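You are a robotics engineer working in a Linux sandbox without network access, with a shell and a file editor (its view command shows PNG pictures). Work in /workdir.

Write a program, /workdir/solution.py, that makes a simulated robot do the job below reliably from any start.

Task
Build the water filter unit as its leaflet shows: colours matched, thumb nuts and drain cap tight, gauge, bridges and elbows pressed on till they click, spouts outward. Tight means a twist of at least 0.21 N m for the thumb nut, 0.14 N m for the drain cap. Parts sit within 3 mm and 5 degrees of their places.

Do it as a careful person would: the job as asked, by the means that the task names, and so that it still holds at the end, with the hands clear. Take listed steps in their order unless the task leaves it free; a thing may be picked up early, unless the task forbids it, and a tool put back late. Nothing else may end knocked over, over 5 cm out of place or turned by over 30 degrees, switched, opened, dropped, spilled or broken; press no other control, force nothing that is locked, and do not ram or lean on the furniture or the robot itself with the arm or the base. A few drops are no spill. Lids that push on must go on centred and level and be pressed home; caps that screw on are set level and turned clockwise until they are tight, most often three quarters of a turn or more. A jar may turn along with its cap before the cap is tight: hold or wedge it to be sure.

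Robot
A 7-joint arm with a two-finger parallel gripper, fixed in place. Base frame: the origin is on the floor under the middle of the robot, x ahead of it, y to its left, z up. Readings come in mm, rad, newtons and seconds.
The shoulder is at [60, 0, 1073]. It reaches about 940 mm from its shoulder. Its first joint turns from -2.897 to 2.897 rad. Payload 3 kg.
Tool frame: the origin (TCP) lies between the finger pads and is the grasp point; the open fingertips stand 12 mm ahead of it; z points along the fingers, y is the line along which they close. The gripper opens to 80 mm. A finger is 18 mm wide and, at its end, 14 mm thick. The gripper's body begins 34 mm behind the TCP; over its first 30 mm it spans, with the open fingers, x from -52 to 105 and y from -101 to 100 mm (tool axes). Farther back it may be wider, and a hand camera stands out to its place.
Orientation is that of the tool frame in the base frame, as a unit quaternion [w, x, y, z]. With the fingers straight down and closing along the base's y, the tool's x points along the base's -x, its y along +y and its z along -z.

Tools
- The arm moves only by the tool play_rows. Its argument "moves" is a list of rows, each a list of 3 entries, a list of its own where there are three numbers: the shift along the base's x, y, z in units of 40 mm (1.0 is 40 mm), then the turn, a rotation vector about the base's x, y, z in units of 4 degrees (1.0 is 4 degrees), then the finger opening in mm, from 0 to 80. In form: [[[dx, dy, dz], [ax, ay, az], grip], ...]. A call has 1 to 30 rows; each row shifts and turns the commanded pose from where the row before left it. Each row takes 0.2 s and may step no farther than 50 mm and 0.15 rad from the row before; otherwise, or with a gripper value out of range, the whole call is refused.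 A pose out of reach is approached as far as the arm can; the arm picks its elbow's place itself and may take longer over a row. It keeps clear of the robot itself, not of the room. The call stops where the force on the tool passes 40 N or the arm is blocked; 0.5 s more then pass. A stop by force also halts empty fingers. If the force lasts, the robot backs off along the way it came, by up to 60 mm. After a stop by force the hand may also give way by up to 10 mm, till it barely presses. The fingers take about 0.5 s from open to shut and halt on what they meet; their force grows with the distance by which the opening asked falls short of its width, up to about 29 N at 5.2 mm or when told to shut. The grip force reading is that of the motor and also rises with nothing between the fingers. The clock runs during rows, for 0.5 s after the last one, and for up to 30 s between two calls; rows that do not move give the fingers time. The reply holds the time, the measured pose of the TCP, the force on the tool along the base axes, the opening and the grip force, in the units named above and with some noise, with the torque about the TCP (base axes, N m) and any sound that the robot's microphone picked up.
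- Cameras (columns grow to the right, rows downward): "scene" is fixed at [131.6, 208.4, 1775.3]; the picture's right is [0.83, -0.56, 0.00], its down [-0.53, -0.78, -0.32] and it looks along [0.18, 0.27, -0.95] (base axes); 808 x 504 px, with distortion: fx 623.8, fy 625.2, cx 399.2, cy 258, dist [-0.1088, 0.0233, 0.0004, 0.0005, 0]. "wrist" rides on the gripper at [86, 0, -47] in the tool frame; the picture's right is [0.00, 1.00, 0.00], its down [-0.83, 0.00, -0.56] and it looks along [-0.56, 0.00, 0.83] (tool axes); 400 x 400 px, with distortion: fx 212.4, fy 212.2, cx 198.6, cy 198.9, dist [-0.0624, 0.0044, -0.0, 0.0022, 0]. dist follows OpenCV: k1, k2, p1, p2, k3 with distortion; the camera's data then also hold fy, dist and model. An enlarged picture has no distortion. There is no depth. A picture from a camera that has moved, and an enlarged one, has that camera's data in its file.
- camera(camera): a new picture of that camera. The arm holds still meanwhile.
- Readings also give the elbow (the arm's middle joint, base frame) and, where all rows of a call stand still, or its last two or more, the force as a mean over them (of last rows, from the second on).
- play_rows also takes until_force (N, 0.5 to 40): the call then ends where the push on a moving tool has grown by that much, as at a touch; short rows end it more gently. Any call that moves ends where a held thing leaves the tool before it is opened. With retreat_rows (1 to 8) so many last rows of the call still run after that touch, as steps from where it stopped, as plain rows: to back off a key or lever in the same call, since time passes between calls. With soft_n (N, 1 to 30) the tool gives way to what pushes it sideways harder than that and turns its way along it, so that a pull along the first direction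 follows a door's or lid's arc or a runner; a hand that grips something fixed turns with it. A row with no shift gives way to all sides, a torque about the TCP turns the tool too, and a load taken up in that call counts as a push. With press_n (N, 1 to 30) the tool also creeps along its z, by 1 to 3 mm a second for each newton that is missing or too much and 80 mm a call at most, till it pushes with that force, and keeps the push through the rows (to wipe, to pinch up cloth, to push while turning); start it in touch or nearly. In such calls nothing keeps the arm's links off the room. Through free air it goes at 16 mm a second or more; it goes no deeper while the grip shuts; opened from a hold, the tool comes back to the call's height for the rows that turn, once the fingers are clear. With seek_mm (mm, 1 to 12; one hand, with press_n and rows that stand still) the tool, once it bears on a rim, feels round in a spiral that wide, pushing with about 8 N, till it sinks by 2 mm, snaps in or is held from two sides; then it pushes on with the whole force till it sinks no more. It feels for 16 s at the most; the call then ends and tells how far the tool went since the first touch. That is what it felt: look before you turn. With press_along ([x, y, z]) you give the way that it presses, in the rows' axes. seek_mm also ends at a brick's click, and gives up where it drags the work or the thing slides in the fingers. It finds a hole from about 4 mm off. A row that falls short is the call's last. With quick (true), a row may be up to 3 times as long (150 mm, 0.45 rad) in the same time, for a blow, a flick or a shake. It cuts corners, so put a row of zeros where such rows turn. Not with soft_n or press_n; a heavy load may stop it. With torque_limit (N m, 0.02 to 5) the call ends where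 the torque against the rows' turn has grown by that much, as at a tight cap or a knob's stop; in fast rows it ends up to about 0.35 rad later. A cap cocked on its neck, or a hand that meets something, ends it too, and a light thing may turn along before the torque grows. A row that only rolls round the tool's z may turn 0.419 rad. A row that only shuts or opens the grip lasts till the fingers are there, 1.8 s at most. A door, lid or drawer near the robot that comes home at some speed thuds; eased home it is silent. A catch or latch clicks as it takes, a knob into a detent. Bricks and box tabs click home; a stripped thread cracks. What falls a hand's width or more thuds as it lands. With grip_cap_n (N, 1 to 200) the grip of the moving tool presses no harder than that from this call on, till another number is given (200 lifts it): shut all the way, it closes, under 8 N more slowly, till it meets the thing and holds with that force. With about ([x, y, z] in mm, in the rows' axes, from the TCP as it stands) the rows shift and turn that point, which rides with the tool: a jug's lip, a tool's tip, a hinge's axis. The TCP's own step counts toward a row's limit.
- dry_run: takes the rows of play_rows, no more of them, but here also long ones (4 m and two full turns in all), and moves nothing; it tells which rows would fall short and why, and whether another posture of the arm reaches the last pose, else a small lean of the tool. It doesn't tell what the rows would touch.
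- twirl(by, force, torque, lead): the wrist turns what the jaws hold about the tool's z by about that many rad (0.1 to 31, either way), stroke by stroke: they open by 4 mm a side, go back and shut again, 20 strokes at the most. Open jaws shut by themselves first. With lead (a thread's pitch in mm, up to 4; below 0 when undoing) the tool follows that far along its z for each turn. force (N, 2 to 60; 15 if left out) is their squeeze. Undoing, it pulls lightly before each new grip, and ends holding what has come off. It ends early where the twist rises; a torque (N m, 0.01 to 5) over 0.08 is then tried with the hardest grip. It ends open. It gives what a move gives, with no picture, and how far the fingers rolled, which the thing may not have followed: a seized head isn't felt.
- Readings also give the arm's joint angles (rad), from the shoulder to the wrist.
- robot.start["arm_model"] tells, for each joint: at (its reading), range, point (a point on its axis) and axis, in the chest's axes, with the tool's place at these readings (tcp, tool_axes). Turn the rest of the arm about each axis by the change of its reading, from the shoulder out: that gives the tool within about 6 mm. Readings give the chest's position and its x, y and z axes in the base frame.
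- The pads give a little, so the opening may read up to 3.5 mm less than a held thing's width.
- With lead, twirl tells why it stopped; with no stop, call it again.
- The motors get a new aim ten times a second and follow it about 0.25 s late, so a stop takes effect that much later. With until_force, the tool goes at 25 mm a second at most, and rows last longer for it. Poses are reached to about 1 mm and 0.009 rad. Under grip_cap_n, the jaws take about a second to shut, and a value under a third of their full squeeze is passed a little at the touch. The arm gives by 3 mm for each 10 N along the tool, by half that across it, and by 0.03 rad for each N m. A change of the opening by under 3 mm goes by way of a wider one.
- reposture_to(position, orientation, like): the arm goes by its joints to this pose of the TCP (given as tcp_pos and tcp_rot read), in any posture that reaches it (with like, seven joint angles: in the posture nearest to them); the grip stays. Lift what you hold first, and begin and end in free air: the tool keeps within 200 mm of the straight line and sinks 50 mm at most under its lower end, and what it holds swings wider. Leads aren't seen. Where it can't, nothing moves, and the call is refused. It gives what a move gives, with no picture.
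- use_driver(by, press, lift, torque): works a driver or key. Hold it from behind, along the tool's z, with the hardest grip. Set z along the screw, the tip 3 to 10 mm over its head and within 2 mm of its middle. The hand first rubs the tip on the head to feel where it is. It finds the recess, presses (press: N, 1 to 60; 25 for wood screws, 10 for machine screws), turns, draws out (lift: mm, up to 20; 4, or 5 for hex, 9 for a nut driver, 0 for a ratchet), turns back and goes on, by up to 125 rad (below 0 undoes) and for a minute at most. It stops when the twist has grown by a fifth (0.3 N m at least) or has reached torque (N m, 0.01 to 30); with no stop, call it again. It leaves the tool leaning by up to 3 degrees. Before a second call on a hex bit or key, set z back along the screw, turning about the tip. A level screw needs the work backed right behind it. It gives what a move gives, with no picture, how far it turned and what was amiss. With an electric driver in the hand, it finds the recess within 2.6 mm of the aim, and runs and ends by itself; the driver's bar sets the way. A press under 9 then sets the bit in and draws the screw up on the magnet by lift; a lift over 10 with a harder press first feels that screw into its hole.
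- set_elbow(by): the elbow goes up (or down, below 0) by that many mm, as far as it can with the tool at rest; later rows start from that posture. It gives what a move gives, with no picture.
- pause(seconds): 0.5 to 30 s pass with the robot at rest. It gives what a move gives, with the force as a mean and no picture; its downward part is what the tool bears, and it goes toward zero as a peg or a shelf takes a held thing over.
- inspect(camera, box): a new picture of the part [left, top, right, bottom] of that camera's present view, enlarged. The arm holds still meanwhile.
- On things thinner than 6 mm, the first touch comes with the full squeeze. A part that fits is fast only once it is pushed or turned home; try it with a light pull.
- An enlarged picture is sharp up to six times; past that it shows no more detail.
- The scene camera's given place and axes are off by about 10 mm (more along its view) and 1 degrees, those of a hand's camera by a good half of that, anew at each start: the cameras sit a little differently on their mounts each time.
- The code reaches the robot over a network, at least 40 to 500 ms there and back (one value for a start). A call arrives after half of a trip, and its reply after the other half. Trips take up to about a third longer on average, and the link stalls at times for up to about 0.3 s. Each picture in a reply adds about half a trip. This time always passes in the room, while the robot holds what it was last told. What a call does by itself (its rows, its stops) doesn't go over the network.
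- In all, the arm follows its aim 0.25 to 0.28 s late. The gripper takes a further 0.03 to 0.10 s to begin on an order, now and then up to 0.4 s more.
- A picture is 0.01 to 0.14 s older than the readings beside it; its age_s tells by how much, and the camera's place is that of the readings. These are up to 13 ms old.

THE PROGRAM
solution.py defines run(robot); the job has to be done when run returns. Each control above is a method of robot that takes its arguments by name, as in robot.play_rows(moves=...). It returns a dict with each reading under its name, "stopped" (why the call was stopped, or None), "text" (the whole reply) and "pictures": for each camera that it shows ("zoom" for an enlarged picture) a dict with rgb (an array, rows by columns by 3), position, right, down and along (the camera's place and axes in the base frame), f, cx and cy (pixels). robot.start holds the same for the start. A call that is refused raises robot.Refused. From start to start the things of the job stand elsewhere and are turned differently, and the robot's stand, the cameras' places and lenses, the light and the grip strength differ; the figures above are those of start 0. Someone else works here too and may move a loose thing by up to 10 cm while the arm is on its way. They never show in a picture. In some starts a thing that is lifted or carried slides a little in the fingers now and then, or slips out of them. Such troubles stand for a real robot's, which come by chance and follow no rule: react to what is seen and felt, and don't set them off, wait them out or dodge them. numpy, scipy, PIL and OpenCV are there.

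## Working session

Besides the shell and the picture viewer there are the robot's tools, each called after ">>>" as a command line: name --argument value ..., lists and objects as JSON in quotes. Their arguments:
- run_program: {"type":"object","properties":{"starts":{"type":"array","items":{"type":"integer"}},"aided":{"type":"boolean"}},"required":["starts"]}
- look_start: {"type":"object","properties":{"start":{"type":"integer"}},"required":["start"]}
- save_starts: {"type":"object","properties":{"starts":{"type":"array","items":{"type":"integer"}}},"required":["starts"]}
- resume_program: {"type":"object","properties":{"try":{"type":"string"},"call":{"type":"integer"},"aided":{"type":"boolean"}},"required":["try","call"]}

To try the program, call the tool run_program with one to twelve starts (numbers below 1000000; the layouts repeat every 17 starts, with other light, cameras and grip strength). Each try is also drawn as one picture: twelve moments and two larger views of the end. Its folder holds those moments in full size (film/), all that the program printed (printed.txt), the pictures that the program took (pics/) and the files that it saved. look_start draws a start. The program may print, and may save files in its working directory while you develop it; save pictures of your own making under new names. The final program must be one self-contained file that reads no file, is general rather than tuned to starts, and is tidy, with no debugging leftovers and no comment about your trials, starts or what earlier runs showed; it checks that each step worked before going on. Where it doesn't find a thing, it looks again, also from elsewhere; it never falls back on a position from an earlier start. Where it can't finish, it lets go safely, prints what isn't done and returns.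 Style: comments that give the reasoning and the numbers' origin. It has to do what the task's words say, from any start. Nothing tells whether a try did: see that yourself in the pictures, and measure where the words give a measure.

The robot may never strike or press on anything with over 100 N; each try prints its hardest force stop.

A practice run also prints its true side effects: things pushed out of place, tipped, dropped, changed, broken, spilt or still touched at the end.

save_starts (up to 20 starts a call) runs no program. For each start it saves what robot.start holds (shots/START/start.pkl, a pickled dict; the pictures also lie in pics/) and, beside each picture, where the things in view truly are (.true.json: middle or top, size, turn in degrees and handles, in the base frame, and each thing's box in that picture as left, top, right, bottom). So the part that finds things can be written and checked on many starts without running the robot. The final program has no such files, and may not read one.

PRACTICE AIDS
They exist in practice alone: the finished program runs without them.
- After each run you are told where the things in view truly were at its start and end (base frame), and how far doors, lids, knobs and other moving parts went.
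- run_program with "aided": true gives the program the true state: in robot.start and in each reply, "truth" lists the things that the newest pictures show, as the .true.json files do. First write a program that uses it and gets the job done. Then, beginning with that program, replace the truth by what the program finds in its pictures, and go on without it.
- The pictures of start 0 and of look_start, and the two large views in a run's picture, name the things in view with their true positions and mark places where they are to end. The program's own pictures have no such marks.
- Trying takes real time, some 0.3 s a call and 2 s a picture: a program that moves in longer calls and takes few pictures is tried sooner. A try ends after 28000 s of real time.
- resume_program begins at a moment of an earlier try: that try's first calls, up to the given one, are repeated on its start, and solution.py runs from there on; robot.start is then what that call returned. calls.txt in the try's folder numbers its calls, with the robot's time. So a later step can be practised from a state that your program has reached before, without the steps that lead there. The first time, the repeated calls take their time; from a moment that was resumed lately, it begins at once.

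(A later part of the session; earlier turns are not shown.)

```bash
cd /workdir; cat src/60_plan.py src/62_grips.py
```

```text
# ---------------------------------------------------------------- planning

OVERHEAD = 175.0  # at this height the fingertips pass over any loose part, wherever it has got to
NO_LOAD = np.zeros((0, 4))


class Bench:
    """What is known to stand where."""

    def __init__(self, shoulder):
        # A first guess at the bench's height; the views of the base's labels measure it.
        self.base = Thing(BASE, Pose((0, 0, 740.0)))
        self.loose, self.fitted = [], []
        self.area = None  # a polygon that surely lies on the bench
        # Till the bench is surveyed, all of it counts as being as high as a standing leaflet.
        self.furniture = Relief(self.base.pose, np.full((2, 2), 270))
        self.trunk = np.float32([[*shoulder[:2], 0, 0, 0, 110, shoulder[2] + 60]])

    @property
    def level(self):
        return self.base.pose.p[2]

    def things(self, without=()):
        return [thing for thing in [self.base] + self.fitted + self.loose if thing not in without]

    def columns(self, without=(), extra=()):
        return np.vstack([self.trunk] + [columns_of(thing.kind, thing.pose)
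                                         for thing in self.things(without) + list(extra)])

    def move_base(self, pose):
        shift = pose @ self.base.pose.inv()
        for thing in [self.base] + self.fitted:
            thing.pose = shift @ thing.pose


class Pilot:
    """Chooses postures and paths that keep the robot clear of what is on the bench."""

    def __init__(self, arm, bench):
        self.arm, self.bench, self.chain = arm, bench, arm.chain

    def bearing(self, point):
        return np.arctan2(*(point - self.chain.shoulder)[1::-1])

    def balls(self, q, opening, load=NO_LOAD):
        """Balls that cover the arm and what it carries, in each posture."""
        *_, tcp, R = self.chain.forward(q)
        return np.concatenate([in_frames(np.vstack([finger_balls(opening), HAND_BALLS, load]), tcp, R),
                               self.chain.forearm(q)], 1)

    def room(self, balls, columns, reach):
        return np.minimum(gaps(balls, columns, reach), self.bench.furniture.gaps(balls))

    def hand_strain(self, p, R, opening, columns):
        fingers, hand = in_frames(finger_balls(opening), p, R), in_frames(HAND_BALLS, p, R)
        # What the fingertips stay above, such as a part's seat, doesn't cramp them.
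        tips = (fingers[..., 2] - fingers[..., 3]).min()
        height = (hand[..., 2] - hand[..., 3]).min(1) - self.bench.level
        return (strain(self.room(fingers, columns[columns[:, 6] > tips], FINGER_GAPS[1]), FINGER_GAPS)
                + strain(np.minimum(self.room(hand, columns, HAND_GAPS[1]), height), HAND_GAPS))

    def arm_strain(self, q, columns):
        # A wrist near its stops or a nearly straight elbow leaves little freedom to correct.
        return (strain(self.room(self.chain.forearm(q), columns, ARM_GAPS[1]), ARM_GAPS) + 0.3 * np.abs(q[:, 2])
                + 0.1 * ((q - self.chain.middle)[:, 6] / 2.5) ** 4 + 0.3 * ramp(q[:, 3], 1.0, 0.5))

    def rate(self, tools, opening, columns):
        """The best posture for each tool pose, and how awkward it is; inf where there is none."""
        p, R = stacked(tools)
        q, (hand, arm) = np.zeros((len(p), 7)), np.full((2, len(p)), np.inf)
        near = self.chain.within_reach(p, R)
        if near.any():
            hand[near] = self.hand_strain(p[near], R[near], opening, columns)
        # The elbow swings aside only where that may get the forearm past something.
        for swivel in (0, -0.4, 0.4, -0.8, 0.8, -1.2, 1.2):
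            todo = np.flatnonzero(hand + 0.3 * abs(swivel) + 0.3 < (hand + arm).min() if swivel else hand < np.inf)
            if len(todo):
                postures, reached = self.chain.solve(p[todo], R[todo], self.chain.seeds(p[todo], R[todo], swivel))
                cost = np.where(reached, self.arm_strain(postures, columns), np.inf)
                better = cost < arm[todo]
                q[todo[better]], arm[todo[better]] = postures[better], cost[better]
        return q, hand + arm

    def route(self, goal, q, load):
        """The lowest way to the goal: straight up, across by the joints and straight down."""
        start, columns = self.arm.pose, self.bench.columns()
        for height in np.arange(max(start.p[2], goal.p[2]), self.bench.level + 520, 20):
            tops = [Pose((*pose.p[:2], height), pose.R) for pose in (start, goal)]
            ends, reached = self.chain.solve(*stacked(tops), [self.arm.q, q])
            rows = int(max(np.abs(ends[1] - ends[0]) / [.05, .07, .1, .07, .1, .1, .12])) + 1
            path = np.linspace(*ends, 3 * rows + 1)
            *_, tcp, R = self.chain.forward(path)
            balls = self.balls(path, self.arm.width, load)
            lowest = (balls[..., 2] - balls[..., 3]).min() - self.bench.level
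            if reached[1] and self.room(balls, columns, 20).min() > 18 and lowest > OVERHEAD - 20:
                return [tops[0], *map(Pose, tcp[3:-1:3], R[3:-1:3]), tops[1]], ends[1]
        raise Setback("no clear way there")

    def travel(self, goal, q, load=NO_LOAD):
        """Goes to the goal in the posture q; load holds balls for a thing in the hand."""
        way, posture = self.route(goal, q, load)
        if not (self.arm.follow(way) and self.arm.settle(way[-1], posture, within=4)
                and (way[-1].p[2] < goal.p[2] + 1 or self.arm.follow([goal]))):
            raise Setback("stopped on the way")

    def visit(self, goals):
        """Goes to the first of these poses that has room; False if none has."""
        q, cost = self.rate(goals, self.arm.grip, self.bench.columns())
        for i in np.flatnonzero(cost < 0.5)[:1]:
            self.travel(goals[i], q[i])
            return True
        return False
# ---------------------------------------------------------------- choosing grips

RELEASE = 9.0  # how much wider than a part the fingers open to let it go, or to take it in a tight place
AWKWARD = 1.3  # from this cost on, a part is better moved to an open place first


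@dataclass(eq=False)
class Grip:
    """The tool's pose in a part's frame, the width between the pads and how insecure that is."""
    pose: Pose
    width: float
    cost: float


@dataclass
class Reach:
    """A pose of the tool, the arm's posture there and how awkward that is."""
    tool: Pose = None
    q: np.ndarray = None
    opening: float = 0
    cost: float = 0
    sweep: float = 0  # how far along its y the tool stands off the part, which one finger then sweeps in


@dataclass
class Move:
    """A way to take a thing to its seat or, with no step, to a free place on the bench."""
    thing: Thing
    grip: Grip = None
    pick: Reach = None
    place: Reach = None
    cost: float = np.inf
    step: Step = None

    def __bool__(self):
        return bool(self.cost < np.inf)

    @property
    def goal(self):
        return self.place.tool @ self.grip.pose.inv()


def cheapest(options):
    return min(options, key=lambda option: option.cost)


def first(moves):
    return next(filter(None, moves), Move(None))


@lru_cache
def spins(period):
    """The turns about its axis after which a part looks the same."""
    return [Pose.flat(0, 0, 0, yaw) for yaw in np.arange(0, 2 * np.pi - 1e-6, period or 5 * DEG)]


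@lru_cache
def grips(kind, upright):
    """The ways to hold a standing part, the best first.

    The flat pads keep a part as it stood, so the hand may lean, which lengthens its reach.
    """
    if kind is BASE:
        return [Grip(Pose((x, ROW_Y, PLATE_TOP + 15), hand_axes(yaw)), 53.4, 0)
                for x in SOCKET_XS[1:3] for yaw in (0, np.pi)]
    spans = [(0, 0, kind.width), *kind.spans]
    axis, options = grid(0, 0, np.arange(*kind.waist, 0.5)), []
    for lean, height, (yaw, x, width), side, short in itertools.product(
            np.array([0] if upright else [0, -10, 10, -20, 20, -30, 30, -40, -50]) * DEG, kind.grips, spans,
            (0, np.pi) if kind.period > np.pi else (0,), (0,) if kind.period or upright else (0, 6)):
        # The fingers' lowest corner stays a good mm over the part's foot.
        z = max(height, FINGERTIP * np.cos(lean) + 9 * np.sin(abs(lean)) + 1.3)
        pose = Pose((x - short * np.sign(lean), 0, z), hand_axes(yaw + side, lean))
        # The pads span 18 mm in x and reach from -8 to 12 in z; a long line of touch holds best.
        touch = np.sum(np.all(np.abs(pose.inv()(axis + [x, 0, 0]) - [0, 0, 2]) < [9, 1, 10], 1)) / 2
        if touch >= 4 and (lean or not short):
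            options.append(Grip(pose, width, 0.6 * lean ** 2 + 0.15 * (height > kind.grips[0])
                                + 0.05 * short + 0.4 * bool(yaw or x) + 0.2 * ramp(touch, 6, 4)))
    return sorted(options, key=lambda grip: grip.cost)


class Planner:
    """Decides which part is moved next, and finds grips with room at both ends of its way."""

    def __init__(self, pilot):
        self.pilot, self.bench = pilot, pilot.bench
        self.checked, self.picks = set(), {}
        self.reserved = []  # pairs of a thing that is being freed and balls for the room that this needs
        self.home, self.slid_for = None, []  # the base as it stood before it was slid aside, and for what

    def balls(self, reach):
        return self.pilot.balls(reach.q[None], reach.opening)

    def reach(self, poses, grip, opening, columns, span=0, sweep=0):
        """The least awkward way to hold a part so in one of these poses, with span more to either side."""
        hold = grip.pose @ Pose((0, sweep, 0))
        tools = [pose @ hold for pose in poses]
        q, cost = self.pilot.rate(tools, opening, columns)
        cost = np.max([np.roll(cost, by) for by in range(-span, span + 1)], 0)
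        i = cost.argmin()
        return Reach(tools[i], q[i], opening, cost[i], sweep)

    def pick(self, thing, grip, columns):
        """Wide open fingers are safest; in tight places they open less, or come down off centre."""
        known = self.picks.setdefault((thing.pose, self.bench.furniture, hash(columns.tobytes())), {})
        if grip not in known:
            poses, best = [thing.pose @ spin for spin in spins(thing.kind.period)], Reach(cost=np.inf)
            ways = [(0, grip.width + 2 * RELEASE, 0), (0.15, grip.width + RELEASE, 0)]
            # Only squat parts slide without tipping.
            sweep = {HEAD: 8, GAUGE: 16, NUT: 20, CAP: 20, RING: 20}.get(thing.kind)
            if sweep:
                ways += [(0.6, grip.width + RELEASE + 2 * sweep, side * sweep) for side in (-1, 1)]
            for cost, opening, sweep in ways:
                if best.cost > cost + 0.05:
                    reach = self.reach(poses, grip, opening, columns, sweep=sweep)
                    best = cheapest([best, replace(reach, cost=reach.cost + cost)])
            known[grip] = best
        return known[grip]

    def move(self, thing, goals, columns, step=None, limit=np.inf):
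        """The best way to bring the thing to one of the goals, or with none, just to take it."""
        best, screwed = Move(thing), bool(step and thing.kind.twist)
        for grip in grips(thing.kind, screwed or thing.kind is HEAD):
            if grip.cost >= min(best.cost - 0.1, limit):
                break
            pick = self.pick(thing, grip, columns)
            if grip.cost + pick.cost < min(best.cost - 0.1, limit):
                # Screwing takes strokes of 60 degrees at least.
                place = self.reach(goals, grip, grip.width + RELEASE, columns, 6 * screwed) if goals else Reach()
                best = cheapest([best, Move(thing, grip, pick, place, grip.cost + pick.cost + place.cost, step)])
        return best

    def taking(self, thing, without=(), limit=np.inf):
        return self.move(thing, None, self.bench.columns([thing, *without]), limit=limit)

    def fitting(self, thing, step, base, columns, limit=np.inf):
        return self.move(thing, [base.pose @ step.seat @ spin for spin in spins(step.kind.period)], columns, step, limit)

    def later(self, thing, steps, without=(), limit=np.inf):
        """The cost of fitting the thing once its turn has come and the unit has grown."""
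        bench, base = self.bench, self.home or self.bench.base
        turn_of = {step.kind: n for n, group in enumerate(steps) for step in group}
        n = turn_of[thing.kind]
        step = next(step for step in steps[n] if step.kind is thing.kind)
        gone = [other for other in bench.loose if turn_of[other.kind] < n]
        seated = [Thing(s.kind, base.pose @ s.seat) for s in sum(steps[:n + 1], []) if s is not step]
        return self.fitting(thing, step, base, bench.columns([thing, bench.base, *gone, *without], [base, *seated]),
                            limit).cost

    def free_places(self, thing):
        """Places on the bench within easy reach, the roomiest first."""
        bench = self.bench
        places = bench.base.pose(grid(np.arange(-450, 450, 15), np.arange(-300, 300, 15), 0))
        away = np.linalg.norm((places - self.pilot.chain.shoulder)[:, :2], axis=1)
        places = places[(away > 280) & (away < 760)
                        & [cv2.pointPolygonTest(bench.area, tuple(p[:2]), False) > 0 for p in places]]
        balls = np.append(places, np.zeros((len(places), 1)), 1)[:, None]
        columns = bench.columns([thing])
        # The fingers need room from all things, the hand, which is thrice as wide, from tall ones.
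        tall = columns[:, 6] > bench.level + (60 if thing.kind.grips[0] < 60 else 170)
        room = np.min([gaps(balls, columns, 90), gaps(balls, columns[tall], 270) / 3 + 10,
                       bench.furniture.gaps(balls)], 0)
        while room.max() > 32:
            place = places[room.argmax()]
            room[np.linalg.norm(places - place, axis=1) < 45] = 0
            yield place

    def aside(self, thing, steps):
        """A move to a free place from which the thing will be easy to fit."""
        kind, best = thing.kind, Move(thing)
        taking = self.taking(thing)
        if kind is HEAD or not taking:
            return best
        columns, period = self.bench.columns([thing]), min(kind.period, np.pi)
        options = (Thing(kind, Pose.flat(*place, yaw)) for place in self.free_places(thing)
                   for yaw in np.arange(0, period or 0.1, 30 * DEG) + self.bench.base.pose.yaw)
        reserved = [balls for other, balls in self.reserved if other is not thing and other in self.bench.things()]
        options = (moved for moved in options
                   if all(gaps(balls, columns_of(kind, moved.pose)) > 25 for balls in reserved))
        for moved in itertools.islice(options, 48 if period else 12):
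            cost = self.later(moved, steps, [thing], AWKWARD - 0.2)
            if cost < AWKWARD - 0.2:
                move = self.move(thing, [moved.pose @ spin for spin in spins(period)], columns, limit=best.cost - cost)
                best = cheapest([best, replace(move, cost=move.cost + cost)])
                if best.cost < taking.cost + 0.6:
                    break
        return best

    def unblocking(self, thing, steps):
        """A move that clears away a loose part that keeps the hand from the thing."""
        def remoteness(other):
            return np.linalg.norm(other.pose.p - thing.pose.p) / (1 + other.kind.waist[1] / 60)

        blockers = sorted((other for other in self.bench.loose if other is not thing and other.kind is not HEAD),
                          key=remoteness)[:6]
        freed = self.taking(thing, blockers)
        enough = min(self.taking(thing).cost - 0.5, freed.cost + 0.5)
        if not freed.cost < enough:
            return Move(thing)
        for blocker in blockers[::-1]:
            fewer = [other for other in blockers if other is not blocker]
            move = self.taking(thing, fewer, enough)
            if move.cost < enough:
                blockers, freed = fewer, move
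        self.reserved.append((thing, self.balls(freed.pick)))
        return first(self.aside(blocker, steps) for blocker in blockers)

    def sliding(self, thing, steps):
        """A move toward sliding the base so that its post no longer keeps the arm from the thing."""
        bench, options = self.bench, []
        if self.home or self.slid_for.count(thing) > 1:
            return Move(thing)
        base, now = bench.base, self.taking(thing, bench.loose).cost
        for shift in [(0, -25), *grid([-45, 45, -70, 70, -100, 100], 0)]:
            slid = Thing(BASE, base.pose @ Pose((*shift, 0)))
            freed = self.move(thing, None, bench.columns(bench.things(), [slid]), limit=2.5)
            slide = self.move(base, [slid.pose], bench.columns([base] + bench.loose))
            if freed.cost < now - 0.6 and slide:
                plate = grid(np.linspace(-155, 155, 26), np.linspace(-55, 55, 10), 4, 8)
                track = np.hstack([in_frames(plate, *stacked([slide.goal])), in_frames(plate, *stacked([base.pose])),
                                   self.balls(slide.pick), self.balls(slide.place)])
                in_way = [other for other in bench.loose if gaps(track, columns_of(other.kind, other.pose)) < 5]
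                if not any(other is thing or other.kind is HEAD for other in in_way):
                    options.append((freed.cost + 0.3 * len(in_way) + np.linalg.norm(shift) / 200,
                                    slide, in_way, [(base, track), (thing, self.balls(freed.pick))]))
        for _, slide, in_way, needs in sorted(options, key=lambda option: option[0]):
            self.reserved += needs
            if not in_way:
                self.home = Thing(BASE, base.pose)
                self.slid_for.append(thing)
                return slide
            move = first(remedy(other, steps) for remedy in (self.aside, self.unblocking) for other in in_way)
            if move:
                return move
        return Move(thing)

    def sliding_back(self):
        base, home, self.home = self.bench.base, self.home, None
        if home and np.linalg.norm(home.pose.p - base.pose.p) > 12:
            return self.move(base, [Pose(home.pose.p, base.pose.R)], self.bench.columns([base]))
        return Move(base)

    def making_room(self, things, steps):
        """A move that gets one of these things out of a place where it is, or will be, hard to take."""
        costs = {thing: self.later(thing, steps) for thing in things}
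        hard = {thing: self.taking(thing).cost for thing in things if costs[thing] > AWKWARD}
        return first(itertools.chain(
            (self.aside(thing, steps) for thing in hard if hard[thing] < min(AWKWARD, costs[thing] - 0.5)),
            (self.unblocking(thing, steps) for thing in hard if hard[thing] >= AWKWARD),
            (self.sliding(thing, steps) for thing in hard if hard[thing] > 1.9),
            (self.aside(thing, steps) for thing in hard if AWKWARD <= hard[thing] < costs[thing] - 0.5)))

    def next_move(self, steps):
        """steps holds what remains of the leaflet, in groups."""
        bench = self.bench
        # What the growing unit would shut in is first set down in the open.
        move = self.making_room([thing for thing in bench.loose if thing not in self.checked], steps) or self.sliding_back()
        if move:
            self.checked.clear()
            return move
        self.checked, self.reserved = set(bench.loose), []
        due = {step.kind: step for step in steps[0][::-1]}
        things = [thing for thing in bench.loose if thing.kind in due]
        moves = [self.fitting(thing, due[thing.kind], bench.base, bench.columns([thing])) for thing in things]
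        return cheapest(moves + [Move(None)]) or first(self.unblocking(thing, steps) for thing in things)
```

```bash
cd /workdir; cat src/70_scout.py src/72_hands.py src/80_job.py
```

```text
# ---------------------------------------------------------------- getting to know the bench

class Scout:
    """Finds the base, the parts and whatever else is in the way."""

    def __init__(self, eyes, pilot):
        self.eyes, self.pilot, self.arm, self.bench = eyes, pilot, pilot.arm, pilot.bench
        self.last_seen = []  # the places of parts that have gone missing

    def look_down_on(self, point, height, yaws=(0,), leans=(-15, -25, -5, 5)):
        """Brings the hand to that height over the bench, its camera looking at the point.

        Yaws count in degrees from the arm's own direction; the first that can be reached is taken.
        """
        return self.pilot.visit([
            self.eyes.pose_for(point, hand_axes(self.pilot.bearing(point) + yaw * DEG, lean * DEG),
                               self.bench.level + height) for yaw, lean in itertools.product(yaws, leans)])

    def locate_base(self):
        """The scene camera shows roughly where the base is, unless the arm is in its way."""
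        views = [View(picture) for picture in self.eyes.robot.start["pictures"].values()]
        for view in views:
            view.balance()
        self.arm.fingers(80)
        self.arm.rise(max(self.bench.level + 350 - self.arm.pose.p[2], 0))
        ahead = self.pilot.bearing(self.arm.pose.p)
        for swing in (0, -60, 60, -100, 100):
            if swing:
                yaw = ahead + swing * DEG
                spot = Pose.flat(*self.pilot.chain.shoulder[:2], self.bench.level + 400, yaw)([380, 0, 0])
                self.pilot.visit([Pose(spot, hand_axes(yaw))])
                views = [self.eyes.scene(), self.eyes.wide()]
            pose = find_base(views, self.bench.level)
            if pose and self.look_down_on(pose.p, 350):
                view = self.eyes.wide()
                view.balance()
                self.eyes.gain = view.gain
                pose = find_base([view], self.bench.level)
                if pose:
                    self.bench.base.pose = pose
                    return
        raise Setback("the base was not found")

    def calibrate(self):
        """Views from all round, and steep and slanted ones, part the camera's errors from the base's."""
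        base, views = self.bench.base.pose, []
        for yaws, leans, height in (((0,), (-34, -25, -15), 315), ((-75, -60), (-10, -20, -30), 315),
                                    ((0,), (10, 0), 315), ((50,), (-25, -15, -5), 420),
                                    ((100, 80), (0, -12, -25), 315), ((175, 160), (-20, -30, -40), 315)):
            if self.look_down_on(base(LABEL_SPOTS.mean(0)), height, yaws, leans):
                views += [self.eyes.zoom(base(spot), 45) for spot in LABEL_SPOTS]
        self.bench.base.pose = self.eyes.calibrate(views, base)

    def survey(self, yaws=(0,)):
        """Pictures the bench all round the base, and finds the missing parts and the furniture."""
        bench, groups = self.bench, []
        for aim in ((-290, 130), (-300, -80), (0, -100), (230, -80), (230, 150), (130, 330), (0, 150), (-200, 330)):
            if self.look_down_on(bench.base.pose([*aim, 0]), 370, yaws, (-22, -15, -5, 5)):
                first, group = self.arm.pose, [self.eyes.wide()]
                # Two steps at right angles let edges of any direction show their parallax.
                for side in (-1, 1):
                    self.arm.settle(first.shifted(first.R @ [50, side * 35, 0] * [1, 1, 0]), within=4)
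                    group.append(self.eyes.wide())
                groups.append(group)
        views = sum(groups, [])
        self.find_missing(views)
        free = Search(views, bench.things()).free
        points = np.vstack([stereo_points(group, bench.level, free[group[0]]) for group in groups])
        bench.furniture = furniture_relief(points, bench.base.pose, bench.columns())
        bench.area = cv2.convexHull(np.float32([thing.pose.p[:2] for thing in bench.things()]))
        return views

    def missing(self, kind):
        return kind.count - sum(thing.kind is kind for thing in self.bench.things())

    def find_missing(self, views):
        def allowed(place):
            return np.linalg.norm(place - self.bench.base.pose.p) < 520

        for kind in KINDS:
            if self.missing(kind):
                found = Search(views, self.bench.things()).find(kind, self.bench.level, allowed)
                self.bench.loose += [thing for score, thing in found[:self.missing(kind)] if score > SURE]

    def lose(self, thing):
        self.bench.loose.remove(thing)
        self.last_seen.append(thing.pose.p)

    def review(self):
        """Checks that the loose parts round the hand are still where they were."""
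        bench, view = self.bench, self.eyes.wide()
        near = [thing for thing in bench.loose if np.linalg.norm((thing.pose.p - view.tool.p)[:2]) < 200]
        scores = {thing: Search([view], bench.things([thing])).score(thing) for thing in near}
        gone = [thing for thing, score in scores.items() if score is not None and score < 0.25]
        for thing in gone:
            self.lose(thing)
        if gone:
            raise Setback(f"the {gone[0].kind.name} has been moved")

    def pinpoint(self, thing, held=False):
        """Measures a loose part's place from close by."""
        view = self.eyes.zoom(thing.pose(thing.kind.corners), 12)
        search = Search([view], self.bench.things([thing]))
        found, share = search.refined(thing, (3, 1.5, 0.8) if held else (7, 4, 2, 1))
        if share > 0.45:
            thing.pose = found.pose
        elif not held:
            self.lose(thing)
            raise Setback(f"the {thing.kind.name} isn't where it was")

    def look_again(self):
        """Looks for missing parts where they were last seen, and then all over the bench."""
        while self.last_seen:
            place, views = self.last_seen.pop(), []
            for yaws in ((0,), (-70, -40), (70, 40)):
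                if any(map(self.missing, KINDS)) and self.look_down_on(place, 280, yaws):
                    views.append(self.eyes.wide())
                    if views[1:]:
                        self.find_missing(views)
        for yaw in (-50, 50):
            if any(map(self.missing, KINDS)):
                self.survey((yaw, yaw / 2, 0))

    def socket_colours(self, views):
        """The cartridges' colours from IN to OUT; black is the socket that shows none of the others."""
        around = np.arange(24) * np.pi / 12
        rim = np.column_stack([25 * np.cos(around), 25 * np.sin(around), np.full(24, SOCKET_TOP)])
        votes = {}
        for x, colour in itertools.product(SOCKET_XS, CARTRIDGES):
            points = self.bench.base.pose(rim + [x, ROW_Y, 0])
            votes[x, colour] = colour in HUES and sum(
                likeness(view.sample(uv[None]), colour).mean()
                for view in views for uv in [view.project(points)] if view.inside(uv).all())
        return max(itertools.permutations(CARTRIDGES),
                   key=lambda order: sum(votes[pair] for pair in zip(SOCKET_XS, order)))
# ---------------------------------------------------------------- handling the parts

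class Hand:
    """Takes a part, keeps track of how it sits in the fingers, and sets it down."""

    def __init__(self, scout, planner):
        self.scout, self.planner, self.pilot = scout, planner, scout.pilot
        self.arm, self.eyes, self.bench = scout.arm, scout.eyes, scout.bench
        self.held = None  # a Thing, placed in the tool's frame
        self.width = 0

    @property
    def load(self):
        """Balls round what is held."""
        return np.append(self.held.pose(self.held.kind.corners), np.full((len(self.held.kind.corners), 1), 2), 1)

    @property
    def foot(self):
        return self.arm.pose @ self.held.pose

    def holds(self):
        return self.arm.width > self.width - 5

    def come_over(self, reach, height):
        """Comes to a pose that much higher than the reach's, or to one over all loose parts."""
        lowest = 0 if self.held is None else (self.load[:, :3] @ reach.tool.R[2]).min()
        height = max(height, self.bench.level + OVERHEAD - reach.tool.p[2] - lowest - FINGERTIP)
        self.pilot.travel(reach.tool.raised(height), reach.q, NO_LOAD if self.held is None else self.load)

    def lower(self, goal, q=None, within=0.45):
        """Goes down to the goal, feeling for anything in the way."""
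        over = Pose((*goal.p[:2], self.arm.pose.p[2]), goal.R)
        if not (self.arm.follow([over, goal.raised(2)], 15, until_force=3.5) and self.arm.settle(goal, q, within)):
            raise Setback("something was in the way")

    def take(self, move):
        arm, thing, pick = self.arm, move.thing, move.pick
        hold = thing.pose.inv() @ pick.tool
        arm.fingers(pick.opening)
        self.come_over(pick, 50)
        self.scout.review()
        # The last look is taken with the fingertips just over the part.
        top = thing.pose(thing.kind.corners)[:, 2].max()
        self.lower(pick.tool.raised(max(top - pick.tool.p[2] + 20, 5)), pick.q, 1.5)
        self.scout.pinpoint(thing)
        self.lower(thing.pose @ hold, pick.q)
        arm.fingers(0)
        # The pads give by up to 3.5 mm.
        if not -4.5 < arm.width - move.grip.width < 2:
            arm.fingers(pick.opening)
            self.scout.lose(thing)
            raise Setback(f"the fingers missed the {thing.kind.name}")
        # Shutting has centred the part between the pads.
        side = arm.pose.R[:, 1] * [1, 1, 0]
        thing.pose = thing.pose.shifted(side * (side @ (arm.pose.p - (thing.pose @ move.grip.pose).p)))
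        self.scout.pinpoint(thing, held=True)
        self.held, self.width = Thing(thing.kind, arm.pose.inv() @ thing.pose), arm.width
        self.bench.loose.remove(thing)
        # A slow start lets the part settle in the pads.
        if not (arm.rise(10, 5) and self.holds()):
            raise Setback(f"the {thing.kind.name} didn't come up")

    def check_hold(self):
        """Measures anew how the part sits: it can slide in the pads' plane and swing about their axis."""
        if not self.holds():
            raise Setback(f"the {self.held.kind.name} slipped out")
        kind, held = self.held.kind, self.held.pose
        view = self.eyes.zoom(self.foot(kind.corners), 10)

        def pose_of(x):
            return view.tool @ Pose([x[0], 0, x[1]], turn([0, x[2], 0])) @ held

        x, share = fit([view], kind.solids, kind.paints, pose_of, np.zeros(3), np.array([4, 4, 0.15]),
                       (5, 3, 1.5, 0.8), [solid for thing in self.bench.things() for solid in thing.hiders])
        return x, share

    def let_go(self):
        """Opens and rises clear of the part; gives it as it stands."""
        thing, self.held = Thing(self.held.kind, self.foot), None
        self.arm.fingers(self.width + RELEASE + 1.5)
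        top = thing.pose(thing.kind.corners)[:, 2].max()
        self.arm.rise(max(top - self.arm.pose.p[2] + 22, 5), 8)
        return thing

    def set_down(self, goal, q):
        """Stands the held part on the bench."""
        self.come_over(Reach(goal @ self.held.pose.inv(), q), 30)
        self.check_hold()
        self.lower(goal.raised(5) @ self.held.pose.inv(), q, 1.5)
        self.arm.rise(-12, 1, until_force=2)
        thing = self.let_go()
        thing.pose = Pose.flat(*thing.pose.p[:2], self.bench.level, thing.pose.yaw)
        self.bench.loose.append(thing)


class Fitter:
    """Puts the held part on its seat and makes it fast."""

    def __init__(self, hand):
        self.hand, self.arm, self.eyes, self.bench, self.pilot = hand, hand.arm, hand.eyes, hand.bench, hand.pilot

    def aim(self, step, seat):
        """The seat as a close look at what carries it shows it."""
        bench, hand = self.bench, self.hand
        host = next(thing for thing in bench.things() if thing.kind is step.host)
        mouth = seat.p + (bench.level + step.mouth - seat.p[2]) * UP
        view = self.eyes.zoom(mouth, 50)

        def shift(x):
            return Pose(mouth) @ Pose.flat(x[0], x[1], 0, x[2]) @ Pose(-mouth)

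        hiders = [solid for thing in bench.things([host]) + [Thing(step.kind, hand.foot)] for solid in thing.hiders]
        x, share = fit([view], host.kind.solids, host.kind.paints, lambda x: shift(x) @ host.pose, np.zeros(3),
                       np.array([3, 3, 0.003]), (3, 1.5, 0.8, 0.6), hiders)
        if share < 0.4:
            raise Setback(f"the {step.kind.name}'s seat isn't where it was")
        return shift(x) @ seat

    def fit(self, move):
        arm, hand, step, seat = self.arm, self.hand, move.step, move.goal
        depth = step.mouth - step.seat.p[2]
        hand.come_over(move.place, depth + 30)
        hand.lower(seat.raised(depth + 28) @ hand.held.pose.inv(), move.place.q, 1.5)
        hand.check_hold()
        if step.kind is not HEAD:
            seat = self.aim(step, seat)
        hand.lower(seat.raised(depth + 3) @ hand.held.pose.inv(), move.place.q, 0.35)
        if step.kind.twist:
            self.screw(step, seat)
        else:
            self.push(step, seat, depth)
        self.bench.fitted.append(hand.let_go())
        self.bench.fitted[-1].pose = seat

    def push(self, step, seat, depth):
        arm, hand, clicks = self.arm, self.hand, self.arm.clicks

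        def short():
            return hand.foot.p[2] - seat.p[2]

        # The pads slip along the fingers at about 21 N.
        arm.rise(-depth - 8, 1.5, until_force=8)
        if short() > 1.5 and short() > depth - 4:
            arm.stand(10, press_n=12, seek_mm=4, press_along=[0, 0, -1])
        arm.stand(8, press_n=13, press_along=[0, 0, -1])
        if abs(short()) > 2:
            raise Setback(f"the {step.kind.name} stopped {short():.1f} mm short of its seat")
        if step.clicks and arm.clicks == clicks:
            raise Setback(f"the {step.kind.name} didn't click")

    def free_rolls(self, opening):
        """How far the hand can roll from here anticlockwise and clockwise, seen from above."""
        arm, chain, tool = self.arm, self.pilot.chain, self.arm.pose
        ends = []
        for way, stop in ((-1, chain.low[6]), (1, chain.high[6])):
            rolls = way * np.arange(0, abs(stop - arm.q[6]) - 0.25, 3 * DEG)
            tools = [tool @ Pose.flat(0, 0, 0, roll) for roll in (0, *rolls)]
            cramped = self.pilot.hand_strain(*stacked(tools), opening, self.bench.columns()) > 0.7
            ends.append(max(np.argmax(np.append(cramped[1:], True)) - 1, 0) * 3 * DEG)
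        return ends

    def roll(self, axis, angle, pace, **how):
        """Turns the hand clockwise about the upright through axis, by pace rad a row."""
        tool, rows = self.arm.pose, int(abs(angle) / pace) + 1
        return self.arm.follow([Pose(axis) @ Pose.flat(0, 0, 0, -angle * (i + 1) / rows) @ Pose(-axis) @ tool
                                for i in range(rows)], **how)

    def screw(self, step, seat):
        arm, hand, kind = self.arm, self.hand, step.kind
        opening, turned = kind.width + 12, 0
        arm.rise(-(step.mouth - step.seat.p[2]) - 3, 1, until_force=2.5)
        if hand.foot.p[2] > self.bench.level + step.mouth - 1.5:
            arm.stand(10, press_n=6, seek_mm=3)
        if hand.foot.p[2] > self.bench.level + step.mouth - 1.5:
            raise Setback(f"the {kind.name} didn't go over its thread")
        start = None
        for _ in range(30):
            back, ahead = self.free_rolls(opening)
            before = arm.q[6]
            free = self.roll(seat.p, ahead, 0.13, press_n=2, torque_limit=0.1)
            turned += arm.q[6] - before
            if not free and self.tighten(kind, seat, ahead - (arm.q[6] - before)):
                return
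            arm.fingers(opening)
            back, _ = self.free_rolls(opening)
            self.roll(seat.p, -back, 0.13)
            yaw = np.arctan2(-arm.pose.R[0, 1], arm.pose.R[1, 1])
            arm.settle(Pose((*seat.p[:2], seat.p[2] + kind.grips[0] + 1), hand_axes(yaw)))
            arm.fingers(0)
        raise Setback(f"the {kind.name} didn't get tight")

    def tighten(self, kind, seat, room):
        twists = []
        for _ in range(int(min(room, 50 * DEG) / (4 * DEG))):
            self.roll(seat.p, 4 * DEG, 2.1 * DEG)
            twists.append(self.arm.state["torque"][2])
            if len(twists) >= 3 and np.median(twists[-3:]) > 1.3 * kind.twist:
                return True
        return len(twists) > 8 and np.median(twists) > kind.twist
# ---------------------------------------------------------------- the job

class Job:
    def __init__(self, robot):
        self.arm = Arm(robot)
        self.bench = Bench(self.arm.chain.shoulder)
        self.pilot = Pilot(self.arm, self.bench)
        self.scout, self.planner = Scout(Eyes(robot, self.arm), self.pilot), Planner(self.pilot)
        self.hand = Hand(self.scout, self.planner)
        self.fitter = Fitter(self.hand)
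        self.steps = None

    def prepare(self):
        self.scout.locate_base()
        self.scout.calibrate()
        self.steps = leaflet(self.scout.socket_colours(self.scout.survey()))

    def advance(self):
        self.scout.look_again()
        move = self.planner.next_move(self.steps)
        if not move:
            raise Setback("no way to go on")
        self.carry_out(move)

    def carry_out(self, move):
        self.hand.take(move)
        if move.step:
            self.fitter.fit(move)
            self.steps[0].remove(move.step)
            self.steps = [group for group in self.steps if group]
        else:
            self.hand.set_down(move.goal, move.place.q)

    def work(self):
        if self.steps is None:
            self.prepare()
        while self.steps:
            self.advance()


def run(robot):
    Job(robot).work()
```

```bash
cd /workdir; cat src/10_vision.py src/50_sight.py
```

```text
# ---------------------------------------------------------------- pictures

class View:
    """A picture and the camera that took it; fix corrects the camera's given place."""

    def __init__(self, picture, fix=None):
        self.rgb = np.ascontiguousarray(picture["rgb"])
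        axes = np.array([picture[k] for k in ("right", "down", "along")], float).T
        u, _, vt = np.linalg.svd(axes)
        self.given = Pose(picture["position"], u @ vt)
        self.pose = self.given if fix is None else self.given.nudged(fix)
        self.f = np.array([picture["f"], picture.get("fy", picture["f"])], float)
        # The camera's data count from the first pixel's corner, arrays from its middle.
        self.c = np.array([picture["cx"], picture["cy"]]) - 0.5
        self.dist = np.array(picture.get("dist", np.zeros(5)), float)
        self.size = np.array(self.rgb.shape[1::-1])
        self.smooth = cv2.GaussianBlur(self.rgb.astype(np.float32), (0, 0), 0.8)
        self.gain = np.ones(3, np.float32)
        self.hiders, self.tool, self.maps = [], None, {}

    def balance(self, gain=None):
        """Sets the colour balance, if none is given from the pale grey of bench and paper."""
        pixels = self.smooth[::4, ::4].reshape(-1, 3)
        value = pixels.max(1)
        pale = pixels[(np.ptp(pixels, axis=1) < 0.25 * value) & (value > 0.75 * np.median(value))]
        pale = np.median(pale if len(pale) > 50 else pixels, axis=0) + 1
        self.gain = pale.mean() / pale if gain is None else gain
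        self.grey, self.maps = pale.mean(), {}

    def paint(self, colour):
        """How much each pixel looks like this paint."""
        if colour not in self.maps:
            # The light is uneven, so black and white are told from what lies within 10 degrees.
            small = cv2.medianBlur(self.rgb.max(2)[::4, ::4], 2 * int(min(self.f[0] / 24, 50)) + 1)
            around = cv2.resize(small, self.rgb.shape[1::-1]).astype(np.float32) + 1
            self.maps[colour] = likeness(self.smooth * self.gain, colour, around)
        return self.maps[colour]

    def distort(self, xy):
        k1, k2, p1, p2, k3 = self.dist
        x, y = xy[..., 0], xy[..., 1]
        # The lens polynomial holds only inside the picture, so it is frozen beyond.
        r2 = np.minimum(x * x + y * y, 2.5)
        k = 1 + r2 * (k1 + r2 * (k2 + r2 * k3))
        return np.stack([x * k + 2 * p1 * x * y + p2 * (r2 + 2 * x * x),
                         y * k + p1 * (r2 + 2 * y * y) + 2 * p2 * x * y], -1)

    def project(self, points, pose=None):
        pose = pose or self.pose
        q = (np.asarray(points, float) - pose.p) @ pose.R
        xy = q[..., :2] / np.maximum(q[..., 2:], 1.0)
        return (self.distort(xy) if self.dist.any() else xy) * self.f + self.c

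    def rays(self, uv):
        want = (np.asarray(uv, float) - self.c) / self.f
        xy = want.copy()
        for _ in range(8 if self.dist.any() else 0):
            xy += want - self.distort(xy)
        return np.concatenate([xy, np.ones_like(xy[..., :1])], -1) @ self.pose.R.T

    def on_level(self, uv, z):
        """Where the rays of these pixels meet the level z."""
        d = self.rays(uv)
        return self.pose.p + d * (z - self.pose.p[2]) / np.minimum(d[..., 2:], -1e-3)

    def inside(self, uv, margin=0):
        return np.all((uv >= margin) & (uv <= self.size - 1 - margin), axis=-1)

    def px_per_mm(self, point):
        return self.f[0] / max((point - self.pose.p) @ self.pose.R[:, 2], 20.0)

    def near(self, points, solids, margin):
        """Those of the solids that show within about margin mm of the points."""
        uv, margin = self.project(points), margin * self.px_per_mm(points.mean(0))
        low, high = uv.min(0) - margin, uv.max(0) + margin
        return [solid for solid in solids for uv in [self.project(solid.points)]
                if np.all((uv.max(0) > low) & (uv.min(0) < high))]

    def cover(self, solids):
        """The mask of the pixels that these solids fill."""
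        mask = np.zeros(self.rgb.shape[:2], np.uint8)
        for solid in solids:
            self.fill(mask, solid, 1)
        return mask

    def fill(self, mask, solid, value):
        corners = cv2.convexHull(self.project(solid.points).clip(-3e3, 3e3).astype(np.float32))
        cv2.fillConvexPoly(mask, np.round(corners * 16).astype(np.int32), value, shift=4)

    def sample(self, uv):
        """White-balanced colours at the pixels uv (rows by columns by 2)."""
        uv = np.asarray(uv, np.float32)
        return self.gain * cv2.remap(self.smooth, uv[..., 0], uv[..., 1], cv2.INTER_LINEAR,
                                     borderMode=cv2.BORDER_REPLICATE)


def ramp(x, zero, one):
    return np.clip((x - zero) / (one - zero), 0, 1)


# Middle and half width of each paint's hue (degrees), and the least saturation.
HUES = {"red": (4, 14, 0.33), "orange": (26, 13, 0.45), "brass": (40, 14, 0.45),
        "yellow": (46, 13, 0.45), "green": (100, 30, 0.35), "teal": (180, 22, 0.4),
        "blue": (220, 20, 0.45)}
PAINTS = {"black", "white", *HUES}


def likeness(rgb, colour, around=128.0):
    """From 0 to 1, how much pixels look like a paint, given the brightness around them."""
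    hsv = cv2.cvtColor(np.asarray(rgb, np.float32) / 255, cv2.COLOR_RGB2HSV)
    hue, sat, value = hsv[..., 0], hsv[..., 1], hsv[..., 2] * 255
    if colour == "black":
        return ramp(value / around, 0.66, 0.48) * ramp(sat, 0.5, 0.35)
    if colour == "white":
        return ramp(value / around, 1.06, 1.2) * ramp(sat, 0.25, 0.15)
    middle, half, least = HUES[colour]
    return (ramp(np.abs(wrap(hue - middle, 360)), half + 4, half - 2)
            * ramp(sat, least - 0.12, least + 0.08) * ramp(value, 12, 28))


# ---------------------------------------------------------------- shapes

class Solid:
    """A convex piece of a thing, given by its corners. Colour None only hides others."""

    def __init__(self, points, colour):
        self.points = np.asarray(points, float)
        self.colour = colour
        self.faces = np.unique(ConvexHull(self.points).equations.round(6), axis=0)

    def placed(self, pose, hide=False):
        other = object.__new__(Solid)
        other.points, other.colour = pose(self.points), None if hide else self.colour
        normals = self.faces[:, :3] @ pose.R.T
        other.faces = np.column_stack([normals, self.faces[:, 3] - normals @ pose.p])
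        return other

    def depth(self, eye, rays):
        """How far each ray runs till it enters this solid; inf where it misses."""
        slope = rays @ self.faces[:, :3].T
        with np.errstate(divide="ignore", invalid="ignore"):
            t = -(self.faces[:, :3] @ eye + self.faces[:, 3]) / slope
        enter = np.where(slope < 0, t, 0).max(axis=1)
        leave = np.where(slope > 0, t, np.inf).min(axis=1)
        return np.where(enter < leave, enter, np.inf)


def lathe(profile, colour, at=(0, 0, 0), along_x=False):
    """A turned solid from (height, radius) pairs, upright or lying along x."""
    a = np.arange(40) * 2 * np.pi / 40
    points = np.vstack([np.column_stack([r * np.cos(a), r * np.sin(a), np.full(40, h)])
                        for h, r in profile])
    return Solid((points[:, [2, 0, 1]] if along_x else points) + at, colour)


def block(xs, ys, zs, colour):
    return Solid(list(itertools.product(xs, ys, zs)), colour)


def placed(solids, pose, hide=False):
    return [s.placed(pose, hide) for s in solids]


def front_solid(view, solids, uv):
    """The index of the solid seen at each pixel; len(solids) where there is none."""
    rays = view.rays(uv)
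    depths = [s.depth(view.pose.p, rays) for s in solids] + [np.full(len(uv), 1e9)]
    return np.argmin(depths, axis=0)


def outline(view, solids, paints, spacing=5.0):
    """Visible points on the borders of the painted areas.

    Gives the points in space, the normals in the picture (out of the paint) and the paints.
    """
    points, normals, owner = [], [], []
    for i, solid in enumerate(solids):
        if solid.colour is None:
            continue
        uv = view.project(solid.points)
        ring = cv2.convexHull(uv.astype(np.float32), returnPoints=False).ravel()
        ring = np.append(ring, ring[0])
        sides = np.diff(uv[ring], axis=0)
        lengths = np.linalg.norm(sides, axis=1) + 1e-9
        run = np.append(0, np.cumsum(lengths))
        at = np.linspace(0, run[-1], int(np.clip(run[-1] / spacing, 24, 220)), endpoint=False)
        at += at[1] / 2
        k = np.searchsorted(run, at) - 1
        share = ((at - run[k]) / lengths[k])[:, None]
        points.append(solid.points[ring[k]] * (1 - share) + solid.points[ring[k + 1]] * share)
        normal = sides[k][:, ::-1] * [1, -1] / lengths[k][:, None]
        normals.append(normal * np.sign(np.sum(normal * (uv[ring[k]] - uv.mean(0)), 1))[:, None])
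        owner.append(np.full(len(k), i))
    points, normals, owner = np.vstack(points), np.vstack(normals), np.concatenate(owner)
    uv = view.project(points)
    colours = np.array([s.colour or "hidden" for s in solids] + ["beyond"])
    inner, outer = (front_solid(view, solids, uv + px * normals) for px in (-0.7, 1.5))
    within, without = colours[inner], colours[outer]
    # Where two paints meet, the one named first tells the edge.
    ranks = np.array([(*paints, colour).index(colour) for colour in colours])
    painted = ranks[inner] <= ranks[outer]
    keep = ((inner == owner) & (within != without) & (without != "hidden")
            & (np.minimum(ranks[inner], ranks[outer]) < len(paints)) & view.inside(uv, 4))
    normals = np.where(painted[:, None], normals, -normals)
    return points[keep], normals[keep], np.where(painted, within, without)[keep]


def find_edges(view, uv, normals, paints, reach):
    """Searches along each normal for the paint's end: the offsets (px) and which were found."""
    side = 3
    steps = np.arange(-reach - side, reach + side + 1)
    where = uv[:, None] + normals[:, None] * steps[:, None]
    rgb = view.sample(where)
    k = np.arange(side, len(steps) - side)
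    total = np.cumsum(np.pad(rgb, ((0, 0), (1, 0), (0, 0))), axis=1) / side
    inner, outer = total[:, k] - total[:, k - side], total[:, k + side + 1] - total[:, k + 1]
    # Grey parts have no colour to go by, only a step in it.
    step = np.linalg.norm(inner - outer, axis=2) / (np.linalg.norm(inner + outer, axis=2) + 30)
    drop = step / (step + 0.06)
    for paint in set(paints) & PAINTS:
        a, b = inner[paints == paint], outer[paints == paint]
        if paint in HUES:
            drop[paints == paint] = likeness(a, paint) - likeness(b, paint)
        else:
            drop[paints == paint] *= ((a.max(2) > b.max(2)) == (paint == "white")) * (np.ptp(a, axis=2) < 50)
    drop *= view.inside(where[:, k], 2)
    best = np.argmax(drop * (1 - 0.4 * np.abs(steps[k]) / (reach + 1)), axis=1)
    rows = np.arange(len(uv))
    # The steepest change of colour nearby is the edge itself, whatever the thresholds.
    slope = np.linalg.norm(ndimage.gaussian_filter1d(rgb, 0.8, axis=1, order=1), axis=2)
    near = k[best][:, None] + np.arange(-2, 3)
    peak = near[rows, np.argmax(slope[rows[:, None], near], axis=1)]
    a, b, c = slope[rows, peak - 1], slope[rows, peak], slope[rows, peak + 1]
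    fine = np.clip(0.5 * (c - a) / np.maximum(2 * b - a - c, 1e-6), -0.7, 0.7)
    return steps[peak] + fine, drop[rows, best] > 0.4


def fit(views, solids, paints, pose_of, start, prior, reaches=(5, 2.5, 1.2, 0.8), hiders=(),
        camera_of=None):
    """Moves a thing until its outline lies on the pictures' edges.

    pose_of(x) places the thing, prior holds the spread of each number in x about start,
    and reaches are the search widths in mm. With camera_of(view, x) the cameras move too.
    Gives x and the share of the outline that lies on an edge.
    """
    start = np.array(start, float)
    x, share = start.copy(), 0.0
    corners = np.vstack([s.points for s in placed(solids, pose_of(x))])
    screens = [view.near(corners, list(hiders) + view.hiders, 20) for view in views]
    for reach in reaches:
        pose, marks, total = pose_of(x), [], 0
        scene = placed(solids, pose)
        for view, screen in zip(views, screens):
            if camera_of:
                view.pose = camera_of(view, x)
            points, normals, colours = outline(view, scene + screen, paints)
            if len(points) < 6:
                continue
            scale = view.px_per_mm(points.mean(0))
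            uv = view.project(points)
            offsets, found = find_edges(view, uv, normals, colours, int(max(reach * scale, 3)))
            total += len(points)
            marks.append((view, pose.inv()(points[found]), normals[found],
                          (uv + normals * offsets[:, None])[found], max(1.0, 0.25 * scale)))
        if sum(len(m[1]) for m in marks) < 10:
            return x, 0.0

        def misses(x):
            """Distances from outline to edge, in units of a pixel or 0.25 mm, the larger."""
            pose = pose_of(x)
            return np.concatenate([
                np.sum((view.project(pose(points), camera_of and camera_of(view, x)) - edge)
                       * normals, axis=1) / grain for view, points, normals, edge, grain in marks])

        for width in (4 * reach + 1, 2 * reach + 1, reach + 0.5):
            miss = misses(x)
            slopes = np.column_stack([(misses(x + d) - miss) / d.sum()
                                      for d in np.diag(np.minimum(prior, 1) * 1e-3)])
            # Cauchy weights drop stray edges; neighbouring points are far from independent.
            weight = 0.3 / (1 + (miss / width) ** 2) ** 2
            normal = slopes.T * weight @ slopes + np.diag(1 / np.square(prior))
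            x = x - np.linalg.solve(normal, slopes.T @ (weight * miss) + (x - start) / np.square(prior))
        share = np.sum(np.abs(misses(x)) < 2) / total
    if camera_of:
        for view in views:
            view.pose = camera_of(view, x)
    return x, share


# ---------------------------------------------------------------- seeing

class Eyes:
    """Takes pictures and corrects what the robot says of the hand camera's place."""

    def __init__(self, robot, arm):
        self.robot, self.arm = robot, arm
        self.lens = View(robot.start["pictures"]["wrist"])
        self.mount = arm.pose.inv() @ self.lens.given
        self.offset, self.fix = np.zeros(3), np.zeros(6)
        self.gain = np.ones(3, np.float32)

    def develop(self, picture):
        view = View({**picture, "position": picture["position"] - self.offset}, self.fix)
        view.tool = self.arm.pose
        view.hiders = placed(finger_solids(self.arm.width), view.tool, hide=True)
        view.balance(self.gain)
        return view

    def wide(self):
        self.arm.rest()
        return self.develop(self.robot.camera(camera="wrist")["pictures"]["wrist"])

    def zoom(self, points, margin):
        """An enlarged picture of these points and margin mm about them; 68 px is the sharpest."""
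        self.arm.rest()
        camera = (self.arm.pose @ self.mount).nudged(self.fix)
        points = np.atleast_2d(points)
        uv = self.lens.project(points, camera)
        depth = max(((points - camera.p) @ camera.R[:, 2]).min(), 30)
        size = self.lens.size.min()
        half = np.clip(np.ptp(uv, axis=0).max() / 2 + margin * self.lens.f[0] / depth, 34, size / 2)
        middle = np.clip((uv.min(0) + uv.max(0)) / 2, half, size - half)
        box = [int(a) for a in (*(middle - half), *(middle + half))]
        return self.develop(self.robot.inspect(camera="wrist", box=box)["pictures"]["zoom"])

    def scene(self):
        view = View(self.robot.camera(camera="scene")["pictures"]["scene"])
        view.balance()
        return view

    def pose_for(self, point, axes, z):
        """The tool's pose with these axes and at the level z whose camera looks straight at the point."""
        along = axes @ self.mount.R[:, 2]
        place = point - axes @ self.mount.p
        return Pose(place + along * (z - place[2]) / along[2], axes)

    def calibrate(self, views, base):
        """Fits the camera's mount and the base's pose to many views of the two labels."""
        # The camera's given place and the TCP's reading differ by a steady mm or so.
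        slopes = np.vstack([np.hstack([v.tool.R, np.eye(3)]) for v in views] + [0.1 * np.eye(6)[3:]])
        apart = np.concatenate([v.given.p - v.tool.p for v in views] + [np.zeros(3)])
        self.mount.p, self.offset = np.split(np.linalg.lstsq(slopes, apart, rcond=None)[0], 2)
        seen = []
        for view in views:
            view.given = view.given.shifted(-self.offset)
            for spot, label in zip(LABEL_SPOTS, LABELS):
                places, areas = blobs(view, label.colour, base(spot)[2])
                miss = np.linalg.norm(places - base(spot), axis=1) + 1e3 * (abs(areas - 520) > 200)
                if miss.min(initial=1e3) < 30:
                    seen.append((view, spot, view.project(places[miss.argmin()])))
        if len(seen) < 6:
            raise Setback("the base's labels were seen too seldom")

        def pose_of(x):
            return base.nudged([*x[:3], 0, 0, x[3]])

        def camera_of(view, x):
            return view.given.nudged(x[4:])

        def misses(x):
            return np.concatenate([x / prior] + [
                (view.project(pose_of(x)(spot), camera_of(view, x)) - uv) / view.px_per_mm(base(spot))
                for view, spot, uv in seen])

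        prior = np.array([20, 20, 20, 0.1, 6, 6, 6, 0.012, 0.012, 0.012])
        x = least_squares(misses, np.zeros(10), x_scale=prior, loss="soft_l1").x
        x, share = fit(views, BASE.solids, ("red", "blue"), pose_of, x, prior, (3, 1.5, 1, 1),
                       camera_of=camera_of)
        if share < 0.5:
            raise Setback("the views of the base's labels disagree")
        self.fix = x[4:]
        return pose_of(x)


def blobs(view, colour, z, free=1):
    """The middles and areas of this paint's patches, taken to lie at the level z."""
    mask = (view.paint(colour) > 0.5).astype(np.uint8) & free
    _, _, stats, middles = cv2.connectedComponentsWithStats(mask)
    keep = stats[1:, cv2.CC_STAT_AREA] >= 4
    places = view.on_level(middles[1:][keep], z)
    scale = np.array([view.px_per_mm(p) for p in places])
    return places, stats[1:, cv2.CC_STAT_AREA][keep] / scale ** 2


def find_base(views, level):
    """A red and a blue label the right way apart on a dark plate; None if there is no such pair."""
    reds, blues = ([p for view in views for p, area in zip(*blobs(view, label.colour, level + PLATE_TOP))
                    if 120 < area < 900] for label in LABELS)
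    plate = grid(np.linspace(-110, 110, 12), [-45, -30, -15, 0], PLATE_TOP)
    best, most = None, 0.45
    for red, blue in itertools.product(reds, blues):
        misfit = abs(np.linalg.norm(blue - red) / np.ptp(LABEL_SPOTS[:, 0]) - 1)
        if misfit > 0.08:
            continue
        pose = Pose.flat(*((red + blue) / 2), np.arctan2(*(blue - red)[1::-1]))
        pose = pose @ Pose(-LABEL_SPOTS.mean(0))
        dark = np.zeros(len(plate), bool)
        for view in views:
            uv = view.project(pose(plate))
            rgb = view.sample(uv[None])[0]
            dark |= view.inside(uv) & (rgb.max(1) < 0.8 * view.grey) & (np.ptp(rgb, axis=1) < 0.3 * rgb.max(1))
        if dark.mean() - 3 * misfit > most:
            best, most = pose, dark.mean() - 3 * misfit
    return best
```

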